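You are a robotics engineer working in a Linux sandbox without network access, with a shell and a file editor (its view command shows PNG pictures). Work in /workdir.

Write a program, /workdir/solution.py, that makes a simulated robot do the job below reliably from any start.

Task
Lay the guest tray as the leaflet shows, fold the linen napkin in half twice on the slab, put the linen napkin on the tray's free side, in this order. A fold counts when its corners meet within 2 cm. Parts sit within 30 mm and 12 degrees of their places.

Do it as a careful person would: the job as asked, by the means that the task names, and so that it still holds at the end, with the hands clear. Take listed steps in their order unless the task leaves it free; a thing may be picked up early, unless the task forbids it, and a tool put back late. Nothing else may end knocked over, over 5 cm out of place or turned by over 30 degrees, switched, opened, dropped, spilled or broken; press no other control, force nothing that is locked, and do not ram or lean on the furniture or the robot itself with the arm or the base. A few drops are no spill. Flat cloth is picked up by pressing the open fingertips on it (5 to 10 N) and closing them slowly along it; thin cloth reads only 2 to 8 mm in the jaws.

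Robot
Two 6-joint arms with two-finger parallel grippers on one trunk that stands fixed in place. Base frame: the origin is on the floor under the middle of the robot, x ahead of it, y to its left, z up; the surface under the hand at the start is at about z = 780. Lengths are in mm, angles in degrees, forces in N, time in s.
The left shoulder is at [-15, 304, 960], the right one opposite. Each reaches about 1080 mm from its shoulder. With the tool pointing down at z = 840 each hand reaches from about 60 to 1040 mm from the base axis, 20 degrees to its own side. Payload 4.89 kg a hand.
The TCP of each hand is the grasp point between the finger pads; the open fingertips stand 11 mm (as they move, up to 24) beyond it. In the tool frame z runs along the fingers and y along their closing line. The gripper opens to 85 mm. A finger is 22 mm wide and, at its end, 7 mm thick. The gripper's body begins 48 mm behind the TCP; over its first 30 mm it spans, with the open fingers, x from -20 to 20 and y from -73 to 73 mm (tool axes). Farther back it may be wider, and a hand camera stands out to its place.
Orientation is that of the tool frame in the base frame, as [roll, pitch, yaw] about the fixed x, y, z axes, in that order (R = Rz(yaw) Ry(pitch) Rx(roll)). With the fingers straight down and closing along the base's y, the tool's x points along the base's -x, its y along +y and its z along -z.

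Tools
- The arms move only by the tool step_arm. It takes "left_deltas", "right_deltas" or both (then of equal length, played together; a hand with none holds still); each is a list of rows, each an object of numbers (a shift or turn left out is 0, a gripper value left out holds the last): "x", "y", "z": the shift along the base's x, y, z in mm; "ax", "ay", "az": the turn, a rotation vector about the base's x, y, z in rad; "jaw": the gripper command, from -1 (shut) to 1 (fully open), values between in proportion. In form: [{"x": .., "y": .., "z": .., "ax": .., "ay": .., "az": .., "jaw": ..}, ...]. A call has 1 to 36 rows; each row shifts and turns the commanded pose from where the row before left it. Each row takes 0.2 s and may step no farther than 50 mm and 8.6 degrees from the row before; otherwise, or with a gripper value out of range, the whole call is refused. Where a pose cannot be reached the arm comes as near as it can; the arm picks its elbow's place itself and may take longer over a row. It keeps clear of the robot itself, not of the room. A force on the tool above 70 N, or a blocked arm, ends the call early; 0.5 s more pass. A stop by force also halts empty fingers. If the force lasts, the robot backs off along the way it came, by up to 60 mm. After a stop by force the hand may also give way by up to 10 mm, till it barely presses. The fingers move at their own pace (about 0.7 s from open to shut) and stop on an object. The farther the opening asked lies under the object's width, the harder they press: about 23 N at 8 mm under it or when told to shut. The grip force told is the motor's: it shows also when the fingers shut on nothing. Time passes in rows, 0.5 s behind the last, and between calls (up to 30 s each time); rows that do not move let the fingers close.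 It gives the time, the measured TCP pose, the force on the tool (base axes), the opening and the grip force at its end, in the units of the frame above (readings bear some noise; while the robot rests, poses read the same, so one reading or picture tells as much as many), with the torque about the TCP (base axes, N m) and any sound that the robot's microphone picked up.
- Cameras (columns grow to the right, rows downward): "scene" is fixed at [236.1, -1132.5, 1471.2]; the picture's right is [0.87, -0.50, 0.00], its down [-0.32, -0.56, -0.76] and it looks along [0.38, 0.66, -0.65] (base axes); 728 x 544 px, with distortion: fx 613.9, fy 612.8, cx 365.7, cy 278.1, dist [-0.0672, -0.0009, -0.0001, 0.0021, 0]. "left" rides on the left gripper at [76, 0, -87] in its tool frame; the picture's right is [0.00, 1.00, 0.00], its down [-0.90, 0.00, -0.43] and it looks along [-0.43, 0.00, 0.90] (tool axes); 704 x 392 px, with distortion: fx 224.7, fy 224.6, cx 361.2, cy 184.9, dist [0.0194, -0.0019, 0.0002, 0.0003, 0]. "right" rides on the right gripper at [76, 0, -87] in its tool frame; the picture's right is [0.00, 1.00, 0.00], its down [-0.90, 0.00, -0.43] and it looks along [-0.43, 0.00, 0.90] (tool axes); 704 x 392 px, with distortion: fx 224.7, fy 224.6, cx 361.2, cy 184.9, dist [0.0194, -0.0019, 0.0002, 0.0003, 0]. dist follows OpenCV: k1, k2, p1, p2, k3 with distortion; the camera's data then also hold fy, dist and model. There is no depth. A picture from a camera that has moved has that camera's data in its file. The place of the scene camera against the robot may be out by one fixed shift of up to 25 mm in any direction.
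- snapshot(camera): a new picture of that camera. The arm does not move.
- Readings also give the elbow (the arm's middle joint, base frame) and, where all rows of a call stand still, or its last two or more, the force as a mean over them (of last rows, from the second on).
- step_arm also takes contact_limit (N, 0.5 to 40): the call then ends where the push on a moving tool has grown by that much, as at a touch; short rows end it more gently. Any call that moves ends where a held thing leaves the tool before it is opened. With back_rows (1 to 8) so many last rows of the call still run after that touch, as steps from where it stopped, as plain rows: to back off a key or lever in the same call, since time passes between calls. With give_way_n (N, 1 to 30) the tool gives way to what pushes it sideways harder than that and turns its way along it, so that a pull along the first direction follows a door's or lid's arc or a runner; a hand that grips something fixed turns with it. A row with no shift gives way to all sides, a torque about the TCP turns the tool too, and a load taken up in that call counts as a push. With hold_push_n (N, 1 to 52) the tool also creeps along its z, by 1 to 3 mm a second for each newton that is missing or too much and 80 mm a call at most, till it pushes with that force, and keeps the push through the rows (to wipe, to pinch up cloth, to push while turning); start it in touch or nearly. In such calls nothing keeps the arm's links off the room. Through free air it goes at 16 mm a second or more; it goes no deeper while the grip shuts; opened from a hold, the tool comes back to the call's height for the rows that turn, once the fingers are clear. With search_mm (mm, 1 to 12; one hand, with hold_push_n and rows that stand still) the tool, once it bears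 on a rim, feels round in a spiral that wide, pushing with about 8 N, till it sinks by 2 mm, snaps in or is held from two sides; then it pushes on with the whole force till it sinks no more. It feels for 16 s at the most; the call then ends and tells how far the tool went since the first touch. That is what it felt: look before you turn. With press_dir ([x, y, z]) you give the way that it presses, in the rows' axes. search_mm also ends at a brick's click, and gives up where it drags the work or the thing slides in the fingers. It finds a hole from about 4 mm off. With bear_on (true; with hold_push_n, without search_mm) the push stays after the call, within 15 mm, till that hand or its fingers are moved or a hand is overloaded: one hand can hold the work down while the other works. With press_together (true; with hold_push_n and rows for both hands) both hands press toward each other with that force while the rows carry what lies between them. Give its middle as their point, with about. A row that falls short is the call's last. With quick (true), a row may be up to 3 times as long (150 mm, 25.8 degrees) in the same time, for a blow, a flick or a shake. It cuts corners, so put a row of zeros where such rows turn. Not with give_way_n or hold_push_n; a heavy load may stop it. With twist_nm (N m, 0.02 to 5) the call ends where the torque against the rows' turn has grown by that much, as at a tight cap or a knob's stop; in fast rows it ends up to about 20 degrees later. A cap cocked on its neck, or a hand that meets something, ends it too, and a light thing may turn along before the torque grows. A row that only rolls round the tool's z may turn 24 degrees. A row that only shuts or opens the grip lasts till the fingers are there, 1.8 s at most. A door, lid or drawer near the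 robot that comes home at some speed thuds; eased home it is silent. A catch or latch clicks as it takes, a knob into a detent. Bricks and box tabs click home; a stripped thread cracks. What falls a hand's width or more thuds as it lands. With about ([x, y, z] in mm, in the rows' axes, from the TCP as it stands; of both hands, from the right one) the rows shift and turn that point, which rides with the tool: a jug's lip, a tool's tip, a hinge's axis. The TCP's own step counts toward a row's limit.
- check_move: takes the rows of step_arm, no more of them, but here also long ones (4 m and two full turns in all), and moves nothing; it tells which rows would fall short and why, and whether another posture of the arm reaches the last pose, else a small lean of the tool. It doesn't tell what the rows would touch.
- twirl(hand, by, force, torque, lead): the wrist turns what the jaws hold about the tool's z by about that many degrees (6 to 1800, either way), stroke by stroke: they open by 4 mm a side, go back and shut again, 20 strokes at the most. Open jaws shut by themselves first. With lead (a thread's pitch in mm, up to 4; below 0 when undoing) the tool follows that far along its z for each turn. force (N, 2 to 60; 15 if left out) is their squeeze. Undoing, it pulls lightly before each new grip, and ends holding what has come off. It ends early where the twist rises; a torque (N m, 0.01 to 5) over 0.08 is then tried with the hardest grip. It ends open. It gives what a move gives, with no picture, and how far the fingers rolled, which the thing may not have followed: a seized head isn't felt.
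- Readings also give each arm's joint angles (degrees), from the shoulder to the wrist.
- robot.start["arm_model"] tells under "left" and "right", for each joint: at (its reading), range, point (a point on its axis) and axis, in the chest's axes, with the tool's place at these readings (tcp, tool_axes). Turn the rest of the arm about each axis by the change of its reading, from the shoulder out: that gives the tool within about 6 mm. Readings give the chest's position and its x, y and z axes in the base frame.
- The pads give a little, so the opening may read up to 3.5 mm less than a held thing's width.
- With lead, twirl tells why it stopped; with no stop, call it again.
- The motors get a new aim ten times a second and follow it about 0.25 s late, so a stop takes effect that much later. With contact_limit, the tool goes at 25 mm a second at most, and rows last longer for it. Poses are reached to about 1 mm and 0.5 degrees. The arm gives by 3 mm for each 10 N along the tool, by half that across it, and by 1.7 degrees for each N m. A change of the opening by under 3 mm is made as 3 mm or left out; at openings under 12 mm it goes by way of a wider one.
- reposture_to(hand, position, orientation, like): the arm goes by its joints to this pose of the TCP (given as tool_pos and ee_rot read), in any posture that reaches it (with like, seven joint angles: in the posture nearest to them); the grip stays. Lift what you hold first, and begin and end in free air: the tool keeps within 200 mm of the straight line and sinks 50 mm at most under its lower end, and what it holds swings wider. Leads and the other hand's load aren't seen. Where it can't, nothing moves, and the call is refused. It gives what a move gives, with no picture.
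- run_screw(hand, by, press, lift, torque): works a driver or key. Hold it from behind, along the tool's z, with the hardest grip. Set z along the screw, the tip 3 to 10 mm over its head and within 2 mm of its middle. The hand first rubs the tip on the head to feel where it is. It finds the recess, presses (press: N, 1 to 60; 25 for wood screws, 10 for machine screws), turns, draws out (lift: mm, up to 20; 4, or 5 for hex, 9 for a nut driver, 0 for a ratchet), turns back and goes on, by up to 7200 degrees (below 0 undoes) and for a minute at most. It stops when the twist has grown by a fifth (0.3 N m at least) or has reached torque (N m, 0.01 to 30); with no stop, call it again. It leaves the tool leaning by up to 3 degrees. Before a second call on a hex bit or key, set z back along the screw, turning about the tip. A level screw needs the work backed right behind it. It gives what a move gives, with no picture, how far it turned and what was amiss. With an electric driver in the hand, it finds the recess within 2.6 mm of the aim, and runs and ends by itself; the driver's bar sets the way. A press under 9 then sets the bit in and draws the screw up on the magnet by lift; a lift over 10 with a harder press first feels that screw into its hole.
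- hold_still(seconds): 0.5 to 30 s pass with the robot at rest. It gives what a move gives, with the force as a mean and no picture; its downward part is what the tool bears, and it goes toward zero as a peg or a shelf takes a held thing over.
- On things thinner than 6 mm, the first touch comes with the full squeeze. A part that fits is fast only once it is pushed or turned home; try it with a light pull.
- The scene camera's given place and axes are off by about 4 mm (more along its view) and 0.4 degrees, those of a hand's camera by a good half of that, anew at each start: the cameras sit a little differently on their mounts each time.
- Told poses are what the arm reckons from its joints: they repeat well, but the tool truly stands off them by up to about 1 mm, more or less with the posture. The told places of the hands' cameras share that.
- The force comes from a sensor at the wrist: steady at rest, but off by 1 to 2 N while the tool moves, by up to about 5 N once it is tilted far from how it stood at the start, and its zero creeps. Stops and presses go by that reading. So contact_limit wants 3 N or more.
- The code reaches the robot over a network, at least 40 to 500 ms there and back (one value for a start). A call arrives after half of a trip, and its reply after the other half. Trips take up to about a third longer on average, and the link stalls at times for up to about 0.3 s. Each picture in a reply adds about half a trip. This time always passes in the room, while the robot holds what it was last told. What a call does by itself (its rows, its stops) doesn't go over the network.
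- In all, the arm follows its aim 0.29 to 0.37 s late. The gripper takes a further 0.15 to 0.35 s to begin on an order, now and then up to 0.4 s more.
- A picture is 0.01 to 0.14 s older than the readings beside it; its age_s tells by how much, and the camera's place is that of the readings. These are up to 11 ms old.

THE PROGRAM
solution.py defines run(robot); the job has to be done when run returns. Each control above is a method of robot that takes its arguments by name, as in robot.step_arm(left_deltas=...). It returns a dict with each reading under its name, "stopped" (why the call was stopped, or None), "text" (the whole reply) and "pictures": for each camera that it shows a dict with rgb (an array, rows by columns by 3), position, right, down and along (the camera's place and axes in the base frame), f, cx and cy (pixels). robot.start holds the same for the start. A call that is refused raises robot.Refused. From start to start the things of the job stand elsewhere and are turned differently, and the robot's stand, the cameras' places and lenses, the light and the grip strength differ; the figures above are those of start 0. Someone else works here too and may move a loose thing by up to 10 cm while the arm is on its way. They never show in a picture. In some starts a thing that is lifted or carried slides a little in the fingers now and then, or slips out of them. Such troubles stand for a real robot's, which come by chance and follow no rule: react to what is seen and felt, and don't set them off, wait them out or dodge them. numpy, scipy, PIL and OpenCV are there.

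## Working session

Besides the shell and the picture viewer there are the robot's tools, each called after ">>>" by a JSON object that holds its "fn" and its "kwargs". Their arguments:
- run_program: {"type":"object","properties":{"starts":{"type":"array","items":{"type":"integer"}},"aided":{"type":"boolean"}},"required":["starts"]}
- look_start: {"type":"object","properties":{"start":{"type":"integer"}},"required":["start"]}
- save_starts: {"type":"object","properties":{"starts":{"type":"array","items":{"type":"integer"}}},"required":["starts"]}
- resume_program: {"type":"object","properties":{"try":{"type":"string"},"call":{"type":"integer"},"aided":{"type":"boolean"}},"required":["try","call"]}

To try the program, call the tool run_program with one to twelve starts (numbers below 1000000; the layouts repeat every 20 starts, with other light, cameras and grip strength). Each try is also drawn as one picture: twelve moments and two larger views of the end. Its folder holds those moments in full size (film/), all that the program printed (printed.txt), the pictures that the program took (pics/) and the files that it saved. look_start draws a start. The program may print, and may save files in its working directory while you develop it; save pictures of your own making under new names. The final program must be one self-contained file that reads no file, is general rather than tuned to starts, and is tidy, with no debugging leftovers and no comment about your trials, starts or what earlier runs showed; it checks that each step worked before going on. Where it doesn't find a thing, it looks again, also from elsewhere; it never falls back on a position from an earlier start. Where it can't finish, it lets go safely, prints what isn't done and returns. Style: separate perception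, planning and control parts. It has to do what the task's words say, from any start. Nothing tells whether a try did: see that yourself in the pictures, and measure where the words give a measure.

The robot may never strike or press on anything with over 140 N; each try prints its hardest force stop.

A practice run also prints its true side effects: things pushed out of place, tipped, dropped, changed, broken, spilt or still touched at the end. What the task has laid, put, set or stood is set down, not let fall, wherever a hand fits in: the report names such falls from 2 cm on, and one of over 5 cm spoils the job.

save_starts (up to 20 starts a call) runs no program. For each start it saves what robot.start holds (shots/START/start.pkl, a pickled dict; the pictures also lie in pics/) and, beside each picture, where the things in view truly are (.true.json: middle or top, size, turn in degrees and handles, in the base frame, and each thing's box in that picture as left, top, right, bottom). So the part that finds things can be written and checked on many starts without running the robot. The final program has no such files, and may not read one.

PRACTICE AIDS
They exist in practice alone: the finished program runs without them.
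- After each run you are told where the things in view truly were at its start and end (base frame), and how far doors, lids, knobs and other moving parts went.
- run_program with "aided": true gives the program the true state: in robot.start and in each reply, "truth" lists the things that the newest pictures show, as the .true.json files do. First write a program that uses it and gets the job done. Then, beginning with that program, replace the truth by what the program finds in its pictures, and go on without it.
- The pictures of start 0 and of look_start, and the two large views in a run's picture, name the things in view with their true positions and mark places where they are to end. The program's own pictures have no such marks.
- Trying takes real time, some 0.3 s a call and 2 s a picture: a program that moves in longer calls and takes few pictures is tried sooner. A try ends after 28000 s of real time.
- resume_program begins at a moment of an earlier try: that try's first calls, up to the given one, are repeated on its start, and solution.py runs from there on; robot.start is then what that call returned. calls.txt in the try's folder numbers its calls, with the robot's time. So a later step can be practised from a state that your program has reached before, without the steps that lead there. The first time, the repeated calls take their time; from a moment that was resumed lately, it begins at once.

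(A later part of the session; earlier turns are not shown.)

View /workdir/tmp/a.png

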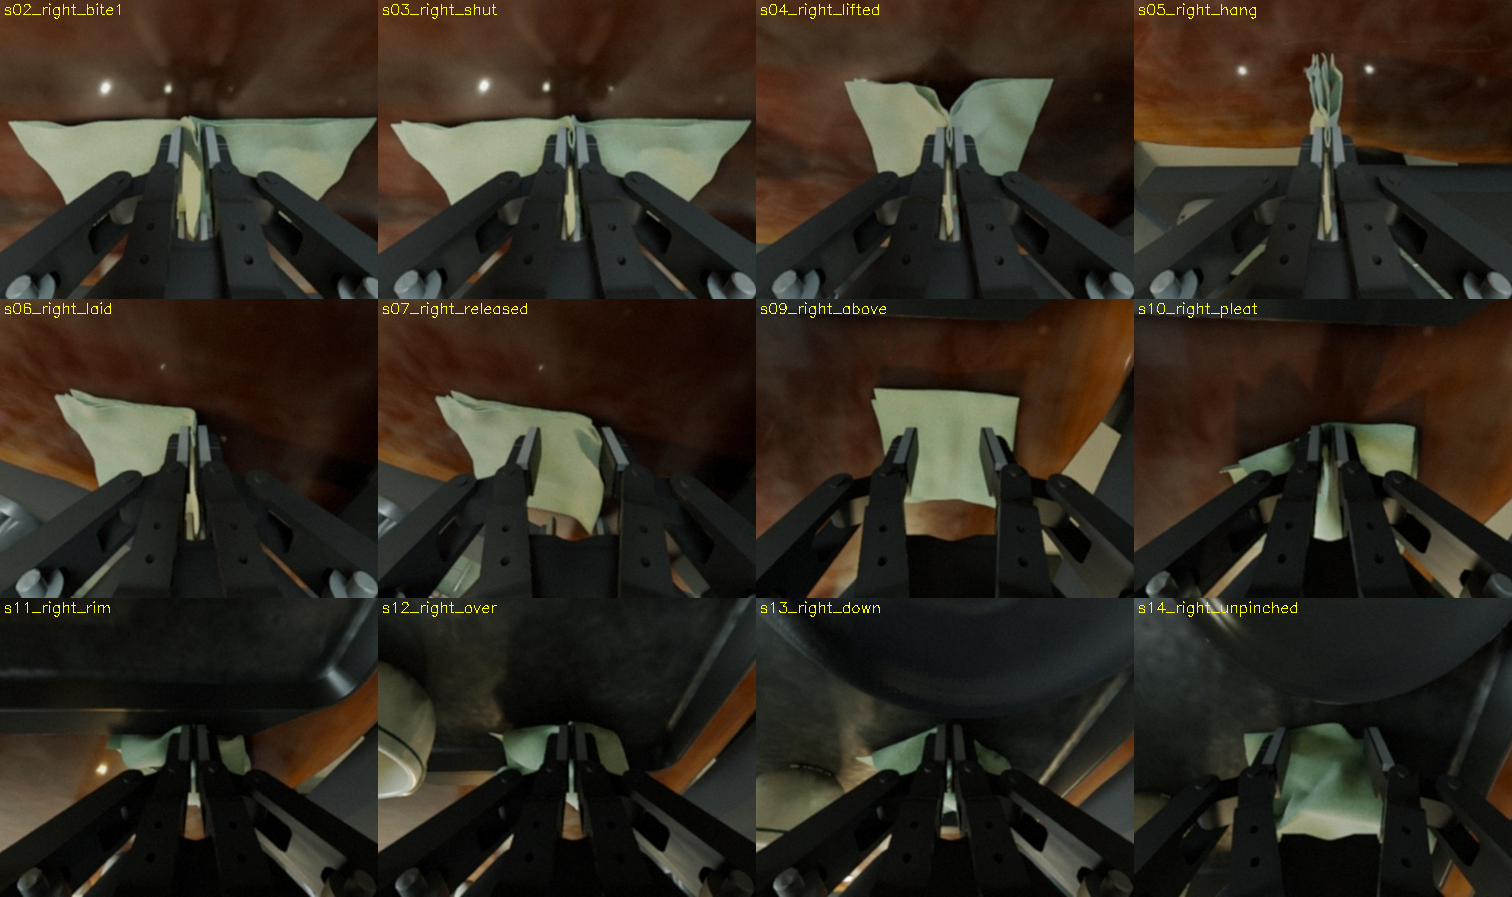

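```bash
cd /workdir && wc -l src/* dev/*.py && cat dev/variants.py dev/exp.py dev/wrap.py
```

```text
    99 src/a_common.py
   220 src/b_perception.py
    95 src/c_cloth_view.py
   252 src/d_planning.py
   243 src/e_cloth_plan.py
   100 src/f_control.py
   197 src/g_tray.py
   192 src/h_napkin.py
    26 dev/arms.py
    47 dev/base0.py
   187 dev/base1.py
     9 dev/big.py
    18 dev/c1.py
    20 dev/c2.py
    18 dev/d1.py
    27 dev/e1.py
    19 dev/e2.py
    67 dev/e3.py
     7 dev/ev.py
    68 dev/exp.py
    90 dev/fold.py
    11 dev/geo.py
    16 dev/k1.py
    12 dev/mont.py
     9 dev/mont2.py
    19 dev/ortho.py
    13 dev/pairs.py
    39 dev/pt.py
    21 dev/seq.py
     9 dev/shots.py
     5 dev/sub.py
    13 dev/tc.py
    24 dev/tk.py
    41 dev/variants.py
   108 dev/wrap.py
     9 dev/zoom.py
  2350 total
VARIANTS = [dict(BITES=(40, 42), NECK=18, EDGE2=14, PITCH2=20, HEADS=(-90,), SERVE=1, INSET3=12, FLIP3=180, W3=40, Z3=38, LEAN3=20)]
RESUME, SNAP, AT = 'deep_fold', True, (596., 113.)
FAST = True


def _survey(s):
    T = s.arms.readings['truth']; cups = []
    for t in T:
        k = {v: k for k, v in _NAME.items()}.get(t['name']) or ('napkin' if 'napkin' in t['name'] else None)
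        if not k or k == 'leaflet': continue
        c, y = np.array(t['centre'][:2]), t.get('yaw', 0)
        if k == 'cup': cups.append(Thing(k, c - 13.5 * towards(y), y))
        else: s.known[k] = Thing(k, c, y - 90 * (k == 'creamer') - 180 * (k == 'tray' and y > 0))
    s.known['cup 1'], s.known['cup 2'] = sorted(cups, key=lambda c: -c.xy[1])
    s.known['surroundings'] = replace(s.tray, kind='surroundings')
    s.find_leaflet()
    for h in HANDS: s.known['saucer'] = s.calibrate(h, s.known['saucer'])
    for k in ('cup 2', 'creamer', 'tea cake', 'rice cake'): LEAFLET.pop(k)
if FAST: Table.survey = _survey


def _closeup(name):
    f = getattr(Napkin, name)
    def g(s):
        r = f(s)
        if r:
            _S['tag'] = 'close ' + name
            s.table.look_at(s.seen.centre, 210, ahead=0.2)
        return r
    setattr(Napkin, name, g)
_closeup('fold_again'); _closeup('serve')


def _resume(robot):
    arms = Arms(robot); table = Table(arms)
    tray = Thing('tray', np.array([437., -347.]), -90)
    table.known = {'tray': tray, 'surroundings': replace(tray, kind='surroundings', xy=tray.xy + (0, 40)), 'leaflet': Thing('leaflet', np.array([778., -259.]), -95)}
    for n, (uv, t) in dict(LEAFLET).items(): table.known[n] = Thing(n.rstrip(' 12'), tray.point(*uv), -90 + t, 783)
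    arms.camera_offsets = {'left': np.array([-1.3, -1.9, 0]), 'right': np.array([3, 1.9, 0])}
    napkin = Napkin(arms, table); napkin.last = Drape({}, 0, None, 180, 0, 0)
    globals()[RESUME](napkin, *([] if napkin.look(np.array(AT)) else []))


def snap(arms, name, hands=HANDS):
    L('   ', name, [arms.opening(h) for h in HANDS], _nap())
    _S['k'] = _S.get('k', 0) + 1
    for h in hands if SNAP else ():
        cv2.imwrite(f"s{_S['k']:02d}_{h}_{name}.jpg", arms.robot.r.snapshot(camera=h)['pictures'][h]['rgb'][:, :, ::-1])


def close_on(arms, hands, first, last, force=8, step=4.5):
    arms.send({h: [row()] * 5 for h in hands}, hold_push_n=force)
    arms.send({h: [{'jaw': jaw(w)} for w in np.linspace(first, last, 1 + int(round((first - last) / step)))[1:]] + [row()] * 2 for h in hands}, hold_push_n=force)


def deep_fold(s):
    arms = s.arms
    box, half = s.measure()
    drapes = []
    for tail in (box.turn, box.turn + 180):
        grips = [(*(box.xy + end * (half[1] - EDGE2) * towards(tail + 90)), tail + 90) for end in (1, -1)]
        drapes += two_handed(*grips, [tail], s.table.tray.point(-340, -45) - (22, 0), 137 - (sum(BITES) - NECK * (len(BITES) - 1)) / 2, 90, headings=HEADS, opening=BITES[0], splay=13, pitch=PITCH2, force=9)
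    d = best_drape(drapes, s.things) or best_drape([replace(x, splay=21) for x in drapes], s.things)
    _S['tag'] = 'fold_again'; _drape(s, d)
    follow = lambda way, **k: arms.move({h: [p[h] for p in way] for h in HANDS}, **k)
    arms.travel(d.hover(SLAB + 70), s.things, BITES[0])
    follow([d.hover(SLAB + 5)], step=20)
    for i, w in enumerate(BITES):
        if i:
            arms.send({h: [row(5 * UP), row(), row()] for h in HANDS})
            arms.grip(HANDS, w)
        close_on(arms, HANDS, w, 12); snap(arms, f'bite{i}')
    arms.send({h: [{'jaw': -1}] for h in HANDS}, hold_push_n=8)
    arms.send({h: [dict(row(3 * UP), jaw=-1)] + [row()] * 2 for h in HANDS}); snap(arms, 'shut')
    follow(d.lifting()[:1], step=20); snap(arms, 'lifted')
    follow(d.lifting()[1:], step=30); snap(arms, 'hang')
    follow(d.laying(), step=22); snap(arms, 'laid')
    arms.grip(HANDS, 40); snap(arms, 'released')
    arms.withdraw(HANDS, 70); snap(arms, 'free', ())
    s.look(d.end + (0, 50)); worst()
    if SERVE: tow(s)


def worst():
    C = np.array(_nap(), float); L('WORST', length(C[:, None] - C).max().round())


def tow(s):
    arms, tray, hand = s.arms, s.table.tray, 'right'
    _S['tag'] = 'serve'
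    box, half = s.seen.rectangle()
    axis = int(abs(wrap(tray.turn - box.turn, 180)) > 45)
    out = tray.turn + wrap(box.turn - tray.turn, 90)
    xy = box.xy + (half[axis] - INSET3) * towards(out)
    yaw = unwound(hand, pose(xy, SLAB, out + FLIP3))[3]
    arms.travel({hand: tip_pose(xy, SLAB + 70, yaw, opening=W3)}, s.things, W3); snap(arms, 'above', [hand])
    arms.move({hand: [tip_pose(xy, SLAB + 8, yaw, opening=W3)]}, step=20)
    arms.pinch({hand: np.zeros(2)}, W3, 8); snap(arms, 'pleat', [hand])
    yaw += wrap(tray.turn - out)
    end = FREE_SIDE[0] + half[axis] - INSET3
    at = lambda u, z: tip_pose(tray.point(u, FREE_SIDE[1]), SLAB + z, yaw, -LEAN3 * towards(tray.turn))
    u0 = tray.local(xy)[0]
    arms.move({hand: [at(u0 + 25, Z3), at(-200, Z3)]}, step=16); snap(arms, 'rim', [hand])
    arms.move({hand: [at(-110, Z3)]}, step=16); snap(arms, 'over', [hand])
    arms.move({hand: [at(end - 25, 22), at(end, 10)]}, step=12); snap(arms, 'down', [hand])
    arms.move({hand: [tip_pose(tray.point(end, FREE_SIDE[1]), SLAB + 10, yaw)]}, step=12)
    arms.smooth({hand: np.zeros(2)}, 0, W3 + 8); snap(arms, 'unpinched', [hand])
    arms.withdraw([hand], 40)
    s.table.look_at(tray.point(*FREE_SIDE), 230, ahead=0.2); L('  free', _nap()); worst()


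# ================= development wrapper (never in the final file)
import pickle, os, time, traceback
np.set_printoptions(precision=1, suppress=True, linewidth=250)
_log = open('log.txt', 'w', buffering=1); _S = {'n': 0, 'truth': [], 'clock': 0, 'tag': '', 'ev': []}
def L(*a): print(f"[{_S['clock']:.0f}]", *a, file=_log)
def _nap():
    n = [t for t in _S['truth'] if t['name'] == 'linen napkin']
    return np.array(n[0]['own_corners']).round().astype(int).tolist() if n else None
class _Robot:
    def __init__(s, r): s.r = r; s.start = r.start; s.Refused = r.Refused; s.last = r.start
    def _seen(s, r):
        _S['clock'] = r.get('clock', _S['clock']); _S['truth'] = r.get('truth') or _S['truth']; return r
    def step_arm(s, **k):
        r = s._seen(s.r.step_arm(**k)); s.last = r
        hs = [h for h in HANDS if h + '_deltas' in k]
        _S['ev'].append((_S['clock'], _S['tag'], {h: (r[h + '_tool_pos'], r[h + '_ee_rot'], r[h + '_width']) for h in hs}, _nap()))
        if 'hold_push_n' in k: L('      push', len(k[hs[0] + '_deltas']), [(r[h + '_width'], round(r[h + '_ft_force'][2], 1)) for h in hs])
        if r['stopped'] and 'as was asked' not in r['stopped']: L('STOPPED', r['stopped'][:150])
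        for l in r['text'].split('\n'):
            if 'short by' in l or 'sound' in l.lower() or 'microphone' in l: L('TEXT', l[:200])
        return r
    def snapshot(s, camera):
        r = s._seen(s.r.snapshot(camera=camera)); _S['n'] += 1
        pickle.dump((r['pictures'][camera], r.get('truth'), {k: v for k, v in s.last.items() if k.startswith(camera)}), open(f"p{_S['n']:03d}_{camera}_{_S['tag'].replace(' ', '_')}.pkl", 'wb'))
        return r
def _hook(owner, name, before=None, after=None, tag=None):
    f = owner[name] if isinstance(owner, dict) else getattr(owner, name)
    def g(*a, **k):
        old = _S['tag']
        if tag: _S['tag'] = tag(*a) if callable(tag) else tag
        if before: before(*a, **k)
        try: r = f(*a, **k)
        finally: _S['tag'] = old
        if after: after(r, *a, **k)
        return r
    owner.__setitem__(name, g) if isinstance(owner, dict) else setattr(owner, name, g)
_NAME = {'tray': 'guest tray', 'cup': 'teacup', 'creamer': 'creamer', 'saucer': 'tea saucer', 'tea cake': 'wrapped tea cake', 'rice cake': 'wrapped rice cake', 'leaflet': 'leaflet'}
def _err(f):
    out = []
    for t in _S['truth']:
        if t['name'] != _NAME.get(f.kind): continue
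        c = np.array(t['centre'][:2]); y = t['yaw']
        if f.kind == 'cup': c = c - 13.5 * towards(y)
        if f.kind == 'creamer': y -= 90
        if f.kind == 'leaflet': c = c - 96 * towards(y + 90)
        out.append((length(c - f.xy), f"err {f.xy - c} {wrap(f.turn - y, 360 if f.kind in ('cup', 'creamer') else 180):.0f} tilt {t.get('tilt')}"))
    return f'{f.xy} {f.turn:.0f} s{f.score:.2f} ' + (min(out)[1] if out else '')
G = globals()
_hook(Table, 'examine', after=lambda r, s, n, g: L('examine', n, r, _err(s.known[n]) if r else g.xy))
_hook(Table, 'confirm_tray', after=lambda r, s: L('tray', r, _err(s.tray)), tag='tray')
_hook(Table, 'find_leaflet', after=lambda r, s: L('leaflet', _err(s.known['leaflet']) if 'leaflet' in s.known else None), tag='leaflet')
_hook(Table, 'search', before=lambda s, n, *a: L('search', n), tag='search')
_hook(G, 'refine', after=lambda r, v, t: L('  pre', _err(r), 'moved', length(r.xy - t.xy).round(1)) if _S['tag'].startswith('carry') else None)
_hook(Table, 'calibrate', after=lambda r, s, h, t: L('calibrated', h, s.arms.camera_offsets[h], _err(r)))
_hook(G, 'plan_carry', after=lambda r, *a: L('  plan', r[0], r[1][0], r[1][-1], len(r[1])))
_hook(G, 'carry_part', before=lambda a, t, n: L('carry', n), tag=lambda a, t, n: 'carry ' + n)
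_hook(G, 'lay_part', tag=lambda a, t, n: n, after=lambda r, a, t, n: L('LAID', n, t.tray.local(t.known[n].xy), round(wrap(t.known[n].turn - t.tray.turn))))
_hook(G, 'transit', after=lambda r, *a: L('  transit room', round(r[1]), {h: p[-1] for h, p in r[0].items()}) if r[1] < 4 else None)
def _moved(r, s, paths, *a, **k):
    e = max(length(s.pose(h)[:3] - p[-1][:3]) for h, p in paths.items())
    if 'contact_limit' in k: L('    guarded', r, [(s.pose(h)[:3] - p[-1][:3]).round(1).tolist() for h, p in paths.items()], [s.opening(h) for h in paths])
    elif e > 3: L('    off', round(e, 1), r, {h: (s.pose(h) - p[-1]).round(1).tolist() for h, p in paths.items()})
_hook(Arms, 'move', after=_moved)
_hook(Arms, 'pinch', after=lambda r, s, hs, *a: L('  pinch', [s.opening(h) for h in hs], _nap()))
_hook(Napkin, 'release', before=lambda s, d, ok: L('  laid', ok, [s.arms.opening(h) for h in d.grips], _nap()), after=lambda r, s, d, ok: L('  free', _nap()))
def _drape(s, d, **k):
    L('DRAPE', _S['tag'], {h: np.array(g).round().tolist() for h, g in d.grips.items()}, 'tail', round(d.tail), 'end', d.end, 'head', round(d.heading), 'hang', round(d.hang), 'room', np.array(d.merit(s.things)))
    _S['ev'].append((_S['clock'], 'DRAPE', _S['n'], _S['tag'], d.__dict__.copy()))
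_hook(Napkin, 'perform', before=_drape)
_hook(Napkin, 'stroke', before=lambda s, c, i, n, o: L('  stroke', c, n, o))
def _step(name):
    def after(r, s, *a, **k):
        if not _S.get('scoop'): return
        L('   ', name, {h: (s.pose(h).round().astype(int).tolist(), s.opening(h), np.round(s.readings[h + '_ft_force']).tolist()) for h in _S['scoop'][:1 + (name == 'gather')]}, _nap())
        if SNAP and name != 'travel':
            _S['k'] = _S.get('k', 0) + 1
            for h in _S['scoop'][:1 + (SNAP > 1)]:
                cv2.imwrite(f"s{_S['k']:02d}_{h}_{name}.jpg", s.robot.r.snapshot(camera=h)['pictures'][h]['rgb'][:, :, ::-1])
    return after
for _n in ('move', 'grip', 'gather'): _hook(Arms, _n, after=_step(_n))
_move = Arms.move
def _piecewise(s, paths, *a, **k):
    n = len(next(iter(paths.values())))
    if not (SNAP and _S.get('scoop') and n > 5): return _move(s, paths, *a, **k)
    return all(_move(s, {h: p[i:i + 2] for h, p in paths.items()}, *a, **k) for i in range(0, n, 2))
Arms.move = _piecewise
def _scooping(s, sc, way, *a):
    _S['scoop'] = [sc.hand, other(sc.hand)]; L('SCOOP', sc, 'room', round(sc.room(way, s.things)))
_hook(Napkin, 'carry_by_hem', before=_scooping, after=lambda r, *a: (_S.pop('scoop'), L('  free', r, _nap())))
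def _looked(r, s, *a, **k):
    try: b, h = r.rectangle(); x = f'rect {b.xy} {b.turn:.1f} {2 * h} gaps {r.gaps(corners_of(b, h))}'
    except Exception: x = ''
    L('  seen', _S['n'], f'area {r.area / 275 ** 2:.2f}', r.whole, x, _nap())
_hook(Napkin, 'look', after=_looked)
for _n in ('spread', 'iron', 'fold_once', 'fold_again', 'serve'): _hook(Napkin, _n, tag=_n, after=lambda r, s, n=_n: L('DONE', n, r, _nap()))
_run = run
def run(robot):
    start = os.path.basename(os.getcwd())
    for i in range(1000):
        try: os.close(os.open(f'/workdir/tmp/v/{i}', os.O_CREAT | os.O_EXCL)); break
        except (FileExistsError): pass
        except OSError: i = 0; break
    v = VARIANTS[i % len(VARIANTS)]; G.update(v); L('variant', i, {k: str(x).replace(' ', '').replace(',', '_').strip('()') for k, x in v.items()}, start)
    try: (_resume if RESUME else _run)(_Robot(robot))
    except Exception: L(traceback.format_exc()); print('crash', traceback.format_exc()[-300:])
    pickle.dump(_S['ev'], open('events.pkl', 'wb')); L('END cpu', round(time.process_time()))
```

```bash
cd /workdir && cat src/h_napkin.py src/f_control.py
```

```text
# ---------------------------------------------------------------- the job: the napkin

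class Napkin:
    """Spreads, folds and serves the napkin, and looks at it after every move."""

    def __init__(self, arms, table):
        self.arms, self.table = arms, table
        self.bench = bench_of(table.tray)
        self.seen, self.last, self.crease, self.hems = None, None, None, None

    @property
    def things(self):
        return self.table.things("napkin")

    def look(self, xy, distance=400, **manner):
        for _ in range(3):
            foot = TRAY_FLOOR if self.table.on_tray(xy) else SLAB
            view = self.table.look_at(xy, distance, **({"ahead": 0.17} | manner))
            seen = napkin_silhouette(view, xy, 300, foot, self.table.is_slab if foot == SLAB else self.table.on_tray)
            if seen and seen.whole:
                break
            if not seen:
                self.table.overviews.clear()
                self.table.search("napkin", xy)
            xy, distance = seen.centre if seen else self.table.known["napkin"].xy, 470
        if not seen:
            raise Failure("the napkin is not to be seen")
        self.seen, self.table.known["napkin"] = seen, Thing("napkin", seen.centre)
        return seen

    def measure(self):
        """The napkin's rectangle from two opposite sides, which cancels the camera's offset."""
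        (first, half), (second, other_half) = (self.look(self.seen.centre, 380, hand="left", yaw=yaw).rectangle()
                                               for yaw in (90, -90))
        turn = first.turn + wrap(second.turn - first.turn, 90) / 2
        return replace(first, xy=(first.xy + second.xy) / 2, turn=turn), (half + other_half) / 2

    def perform(self, drape, stretch=False):
        """Carry out a drape and look at the outcome; False if the cloth was not held throughout."""
        arms, hands = self.arms, list(drape.grips)

        def follow(way, **options):
            return arms.move({hand: [poses[hand] for poses in way] for hand in hands}, **options)

        arms.travel(drape.hover(SLAB + 70), self.things, drape.opening)
        follow([drape.hover(SLAB + 5)], step=20)
        held = arms.pinch(drape.slackening(), drape.opening, drape.force)
        more = -drape.slack
        if held:
            held = follow(drape.lifting(more)[:1], step=20) and arms.holding(hands)
            if held:
                held = follow(drape.lifting(more)[1:], step=30) and arms.holding(hands)
            else:
                follow([drape.poses(drape.middle, SLAB + 8, 0)], step=20)
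        if held and stretch:
            follow(drape.lifting(345 - drape.span)[-1:], step=1.6, contact_limit=3.5)
            tips = [drawn_back(arms.pose(hand), -finger_reach(0))[:2] for hand in hands]
            more = length(tips[0] - tips[1]) - drape.span - 8
            follow(drape.lifting(more)[-1:])
        aloft = any(arms.holding([hand]) and arms.pose(hand)[2] > SLAB + 60 for hand in hands)
        if aloft:
            follow(drape.laying(more), step=22)
            held = held and arms.holding(hands)
        self.release(drape, aloft and held)
        self.last = drape if aloft else self.last
        self.look(drape.end - drape.hang / 2 * towards(drape.heading) if aloft else self.seen.centre)
        return held

    def release(self, drape, laid):
        """Let go; a held tip is set down moving inward and stroked out, so that it is not tucked under."""
        arms, hands = self.arms, list(drape.grips)
        if laid and drape.rest > 10:
            paths, shifts = {}, {}
            for hand in hands:
                p = arms.pose(hand)
                tip, closing = drawn_back(p, -finger_reach(0))[:2], towards(p[3] + 90)
                outward = towards(bearing(tip - drape.end + drape.hang / 2 * towards(drape.heading)))
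                out = closing * np.clip(1.5 * (closing @ outward), -1, 1)
                lean = towards(p[3]) * (towards(p[3]) @ p[4:])
                paths[hand] = [tip_pose(tip - INWARD * back * out, SLAB + z, p[3], lean) for back, z in ((0, 18), (1, 5))]
                shifts[hand] = (25 + INWARD) * out
            arms.move(paths, step=6)
            arms.smooth(shifts, 0, 50)
        elif laid and drape.unpinch:
            arms.smooth({hand: np.zeros(2) for hand in hands}, 0, 85)
        else:
            arms.grip(hands, 30)
        arms.withdraw(hands, 35)

    def stroke(self, corner, inward, inset, opening):
        drape = plan_stroke(corner, inward, inset, self.things)
        if drape:
            (hand, above), = drape.poses(drape.middle, SLAB + 70, 0, opening=opening + 1).items()
            self.arms.travel({hand: above}, self.things, opening)
            self.arms.move({hand: [at_level(above, above[2] - 62)]}, step=20)
            self.arms.smooth({hand: 10 * towards(inward + 180)}, opening, 70, 6)
            self.arms.withdraw([hand], 30)

    def blunt_corners(self, limit):
        corners = corners_of(*self.seen.rectangle())
        return corners[self.seen.gaps(corners) > limit]

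    def iron(self):
        """Stroke curled corners out; True if all of them then show."""
        for inset, opening, limit in ((52, 0, 7), (40, 26, 9), (35, 0, 9)):
            corners, middle = self.blunt_corners(limit), self.seen.centre
            for corner in corners:
                self.stroke(corner, bearing(middle - corner), inset, opening)
            if len(corners):
                self.look(middle)
        return self.is_flat() and not len(self.blunt_corners(12))

    def is_flat(self):
        if self.seen.area < 0.84 * NAPKIN ** 2:
            return False
        box, half = self.seen.rectangle()
        return half[1] > NAPKIN / 2 - 12 and self.seen.gaps(corners_of(box, half)).max() < 24

    def tips_toward(self, direction):
        return sorted(self.seen.tips(), key=lambda tip: tip.angle / 3 - tip.xy @ towards(direction))

    def spread(self):
        """Hang the napkin by tips until it lies open: what trails behind a drape is a true corner."""
        spreads = 0
        for _ in range(7):
            on_bench = self.last and length(self.seen.centre - self.bench) < 200
            flat = on_bench and self.is_flat()
            if flat and self.iron():
                return
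            tips = self.tips_toward(self.last.heading + 180 if on_bench else 90)
            drape = plan_spread(self.seen, tips[0], self.bench, self.things, flat and FLIP) if on_bench and spreads < 4 else None
            spreads = spreads + 1 if drape else 0
            self.perform(drape or plan_hang(tips, self.bench, self.things), stretch=bool(drape))
        if not self.is_flat():
            raise Failure("the napkin does not lie open")

    def fold_once(self):
        drape = plan_first_fold(*self.measure(), self.last.heading + 180, self.bench, self.things)
        return drape and self.perform(drape)

    def carry_by_hem(self, scoop, way):
        """Take a hem by its faces, carry it along the way and let go; False if it was not held throughout."""
        arms, hand, helper = self.arms, scoop.hand, other(scoop.hand)
        ready, *under = scoop.taking()
        arms.travel({hand: ready, helper: scoop.humping(70)}, self.things, HUMP[0])
        arms.grip([hand], scoop.opening)
        arms.move({helper: [scoop.humping(12)]}, step=20)
        arms.gather(helper, *HUMP)
        arms.move({hand: under}, step=12)
        arms.grip([hand], 0)
        arms.move({helper: [raised(arms.pose(helper), 4)]}, opening=HUMP[1] + 8)
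        arms.withdraw([helper], 90)
        arms.retire(helper, self.things)
        held = arms.holding([hand]) and arms.move({hand: way}, step=16) and arms.holding([hand])
        arms.grip([hand], 24)
        arms.withdraw([hand], 40)
        return held

    def fold_again(self):
        self.crease = self.last.heading
        plan = plan_second_fold(*self.measure(), self.crease, self.things)
        if not plan:
            return False
        held = self.carry_by_hem(*plan)
        self.hems = plan[0].edge.turn
        self.look(plan[0].edge.point(200, 0))
        return held

    def serve(self):
        plan = plan_serving(*self.seen.rectangle(), self.hems, self.crease, self.table.tray, self.things)
        if not plan:
            return False
        held = self.carry_by_hem(*plan)
        self.look(self.table.tray.point(*FREE_SIDE))
        return held


def run(robot):
    arms = Arms(robot)
    table = Table(arms)
    try:
        table.survey()
        for name in LEAFLET:
            lay_part(arms, table, name)
        napkin = Napkin(arms, table)
        napkin.look(table.known["napkin"].xy, 360)
        napkin.spread()
        if not (napkin.fold_once() and napkin.fold_again() and napkin.serve()):
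            raise Failure("the napkin is not on the tray")
    except (Failure, robot.Refused) as trouble:
        print(f"Not finished: {trouble}")
    arms.travel({}, table.things())
# ---------------------------------------------------------------- control

def jaw(opening):
    return float(np.clip(opening / 42.5 - 1, -1, 1))


def row(shift=(0, 0, 0), turn=(0, 0, 0)):
    return dict(zip(("x", "y", "z", "ax", "ay", "az"), map(float, (*shift, *turn))))


class Arms:
    """Both arms, with their latest readings."""

    def __init__(self, robot):
        self.robot, self.readings = robot, robot.start
        self.camera_offsets = {hand: np.zeros(3) for hand in HANDS}

    def pose(self, hand):
        axes = Rotation.from_euler("xyz", self.readings[f"{hand}_ee_rot"], degrees=True).as_matrix()
        lean = np.degrees(np.arccos(np.clip(-axes[2, 2], -1, 1))) * towards(bearing(axes[:, 2]))
        yaw = -bearing(tool_axes(pose((0, 0), 0, 0, lean)).T @ axes[:, 0])
        joints = self.readings[f"{hand}_joint angles"]
        wound = SIDES[hand] * (joints[6] - joints[0])
        return np.r_[self.readings[f"{hand}_tool_pos"], wound + wrap(yaw - wound), lean]

    def poses(self):
        return {hand: self.pose(hand) for hand in HANDS}

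    def opening(self, hand):
        return self.readings[f"{hand}_width"]

    def look(self, hand):
        picture = self.robot.snapshot(camera=hand)["pictures"][hand]
        return View(picture, self.pose(hand), self.opening(hand), self.camera_offsets[hand])

    def send(self, rows, **options):
        """Play the hands' rows; False if something stopped them."""
        for first in range(0, len(next(iter(rows.values()))), 36):
            self.readings = self.robot.step_arm(**{f"{hand}_deltas": rows[hand][first:first + 36] for hand in rows},
                                                **options)
            if self.readings["stopped"]:
                return False
        return True

    def move(self, paths, step=40, opening=None, **options):
        """Take the hands through their poses together; False if they did not get to the last."""
        cut = in_steps([[self.pose(hand), *path] for hand, path in paths.items()], step, 8)
        rows = {hand: [row(b[:3] - a[:3], Rotation.from_matrix(tool_axes(b) @ tool_axes(a).T).as_rotvec())
                       for a, b in zip(poses, poses[1:])] for hand, poses in zip(paths, cut)}
        for hand in paths if opening is not None else ():
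            rows[hand][0]["jaw"] = jaw(opening)
        return self.send(rows, **options) and all(
            length(self.pose(hand)[:3] - path[-1][:3]) < 8 for hand, path in paths.items())

    def grip(self, hands, opening):
        self.send({hand: [{"jaw": jaw(opening)}] for hand in hands})

    def withdraw(self, hands, distance=0.0):
        """Draw the fingers back along themselves, then up to the travelling level."""
        backs = {hand: drawn_back(self.pose(hand), distance) for hand in hands}
        self.move({hand: [p, at_level(p, max(p[2], TRAVEL_LEVEL))] for hand, p in backs.items()}, step=25)

    def travel(self, goals, things, opening=85):
        """Bring empty hands to their poses, and a hand that has none to rest."""
        resting = {hand: resting_pose(hand) for hand in HANDS if hand not in goals}
        paths, room = transit(self.poses(), goals | resting, things, opening)
        if room < 4 and resting and goals:
            self.move(transit(self.poses(), resting, things, opening)[0])
            paths, room = transit(self.poses(), goals, things, opening)
        return self.move(paths, opening=opening)

    def retire(self, hand, things):
        """Bring an empty hand to rest while the other stays."""
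        self.move(transit(self.poses(), {hand: resting_pose(hand)}, things, 85)[0], opening=85)

    def pinch(self, shifts, opening, force):
        """Press the open fingertips on cloth, shift them and close them along it; True if all hold some."""
        openings = [*np.linspace(opening, 15, 1 + int(opening / 7))[1:], 0]
        self.send({hand: [row()] * 5 for hand in shifts}, hold_push_n=force)
        self.send({hand: [row(at_height(shift / 3, 0.0))] * 3 + [{"jaw": jaw(w)} for w in openings]
                   for hand, shift in shifts.items()}, hold_push_n=force)
        self.send({hand: [dict(row(0.33 * force * UP), jaw=jaw(0))] + [row()] * 2 for hand in shifts})
        return self.holding(shifts)

    def gather(self, hand, first, last, force=8):
        """Press the open fingertips on cloth and close them part of the way, which raises a hump."""
        self.send({hand: [row()] * 5}, hold_push_n=force)
        self.send({hand: [{"jaw": jaw(w)} for w in np.linspace(first, last, 6)[1:]] + [row()] * 3}, hold_push_n=force)

    def holding(self, hands):
        return all(0.6 < self.opening(hand) < 22 for hand in hands)

    def smooth(self, shifts, first, last, force=8):
        """Press the fingertips on cloth and open them along it, while the hands shift."""
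        openings = np.linspace(first + 14, last, int((last - first) / 6))
        self.send({hand: [row()] * 5 for hand in shifts}, hold_push_n=force)
        self.send({hand: [dict(row(at_height(shift / len(openings), 0.0)), jaw=jaw(w)) for w in openings] + [row()] * 3
                   for hand, shift in shifts.items()}, hold_push_n=force)
```

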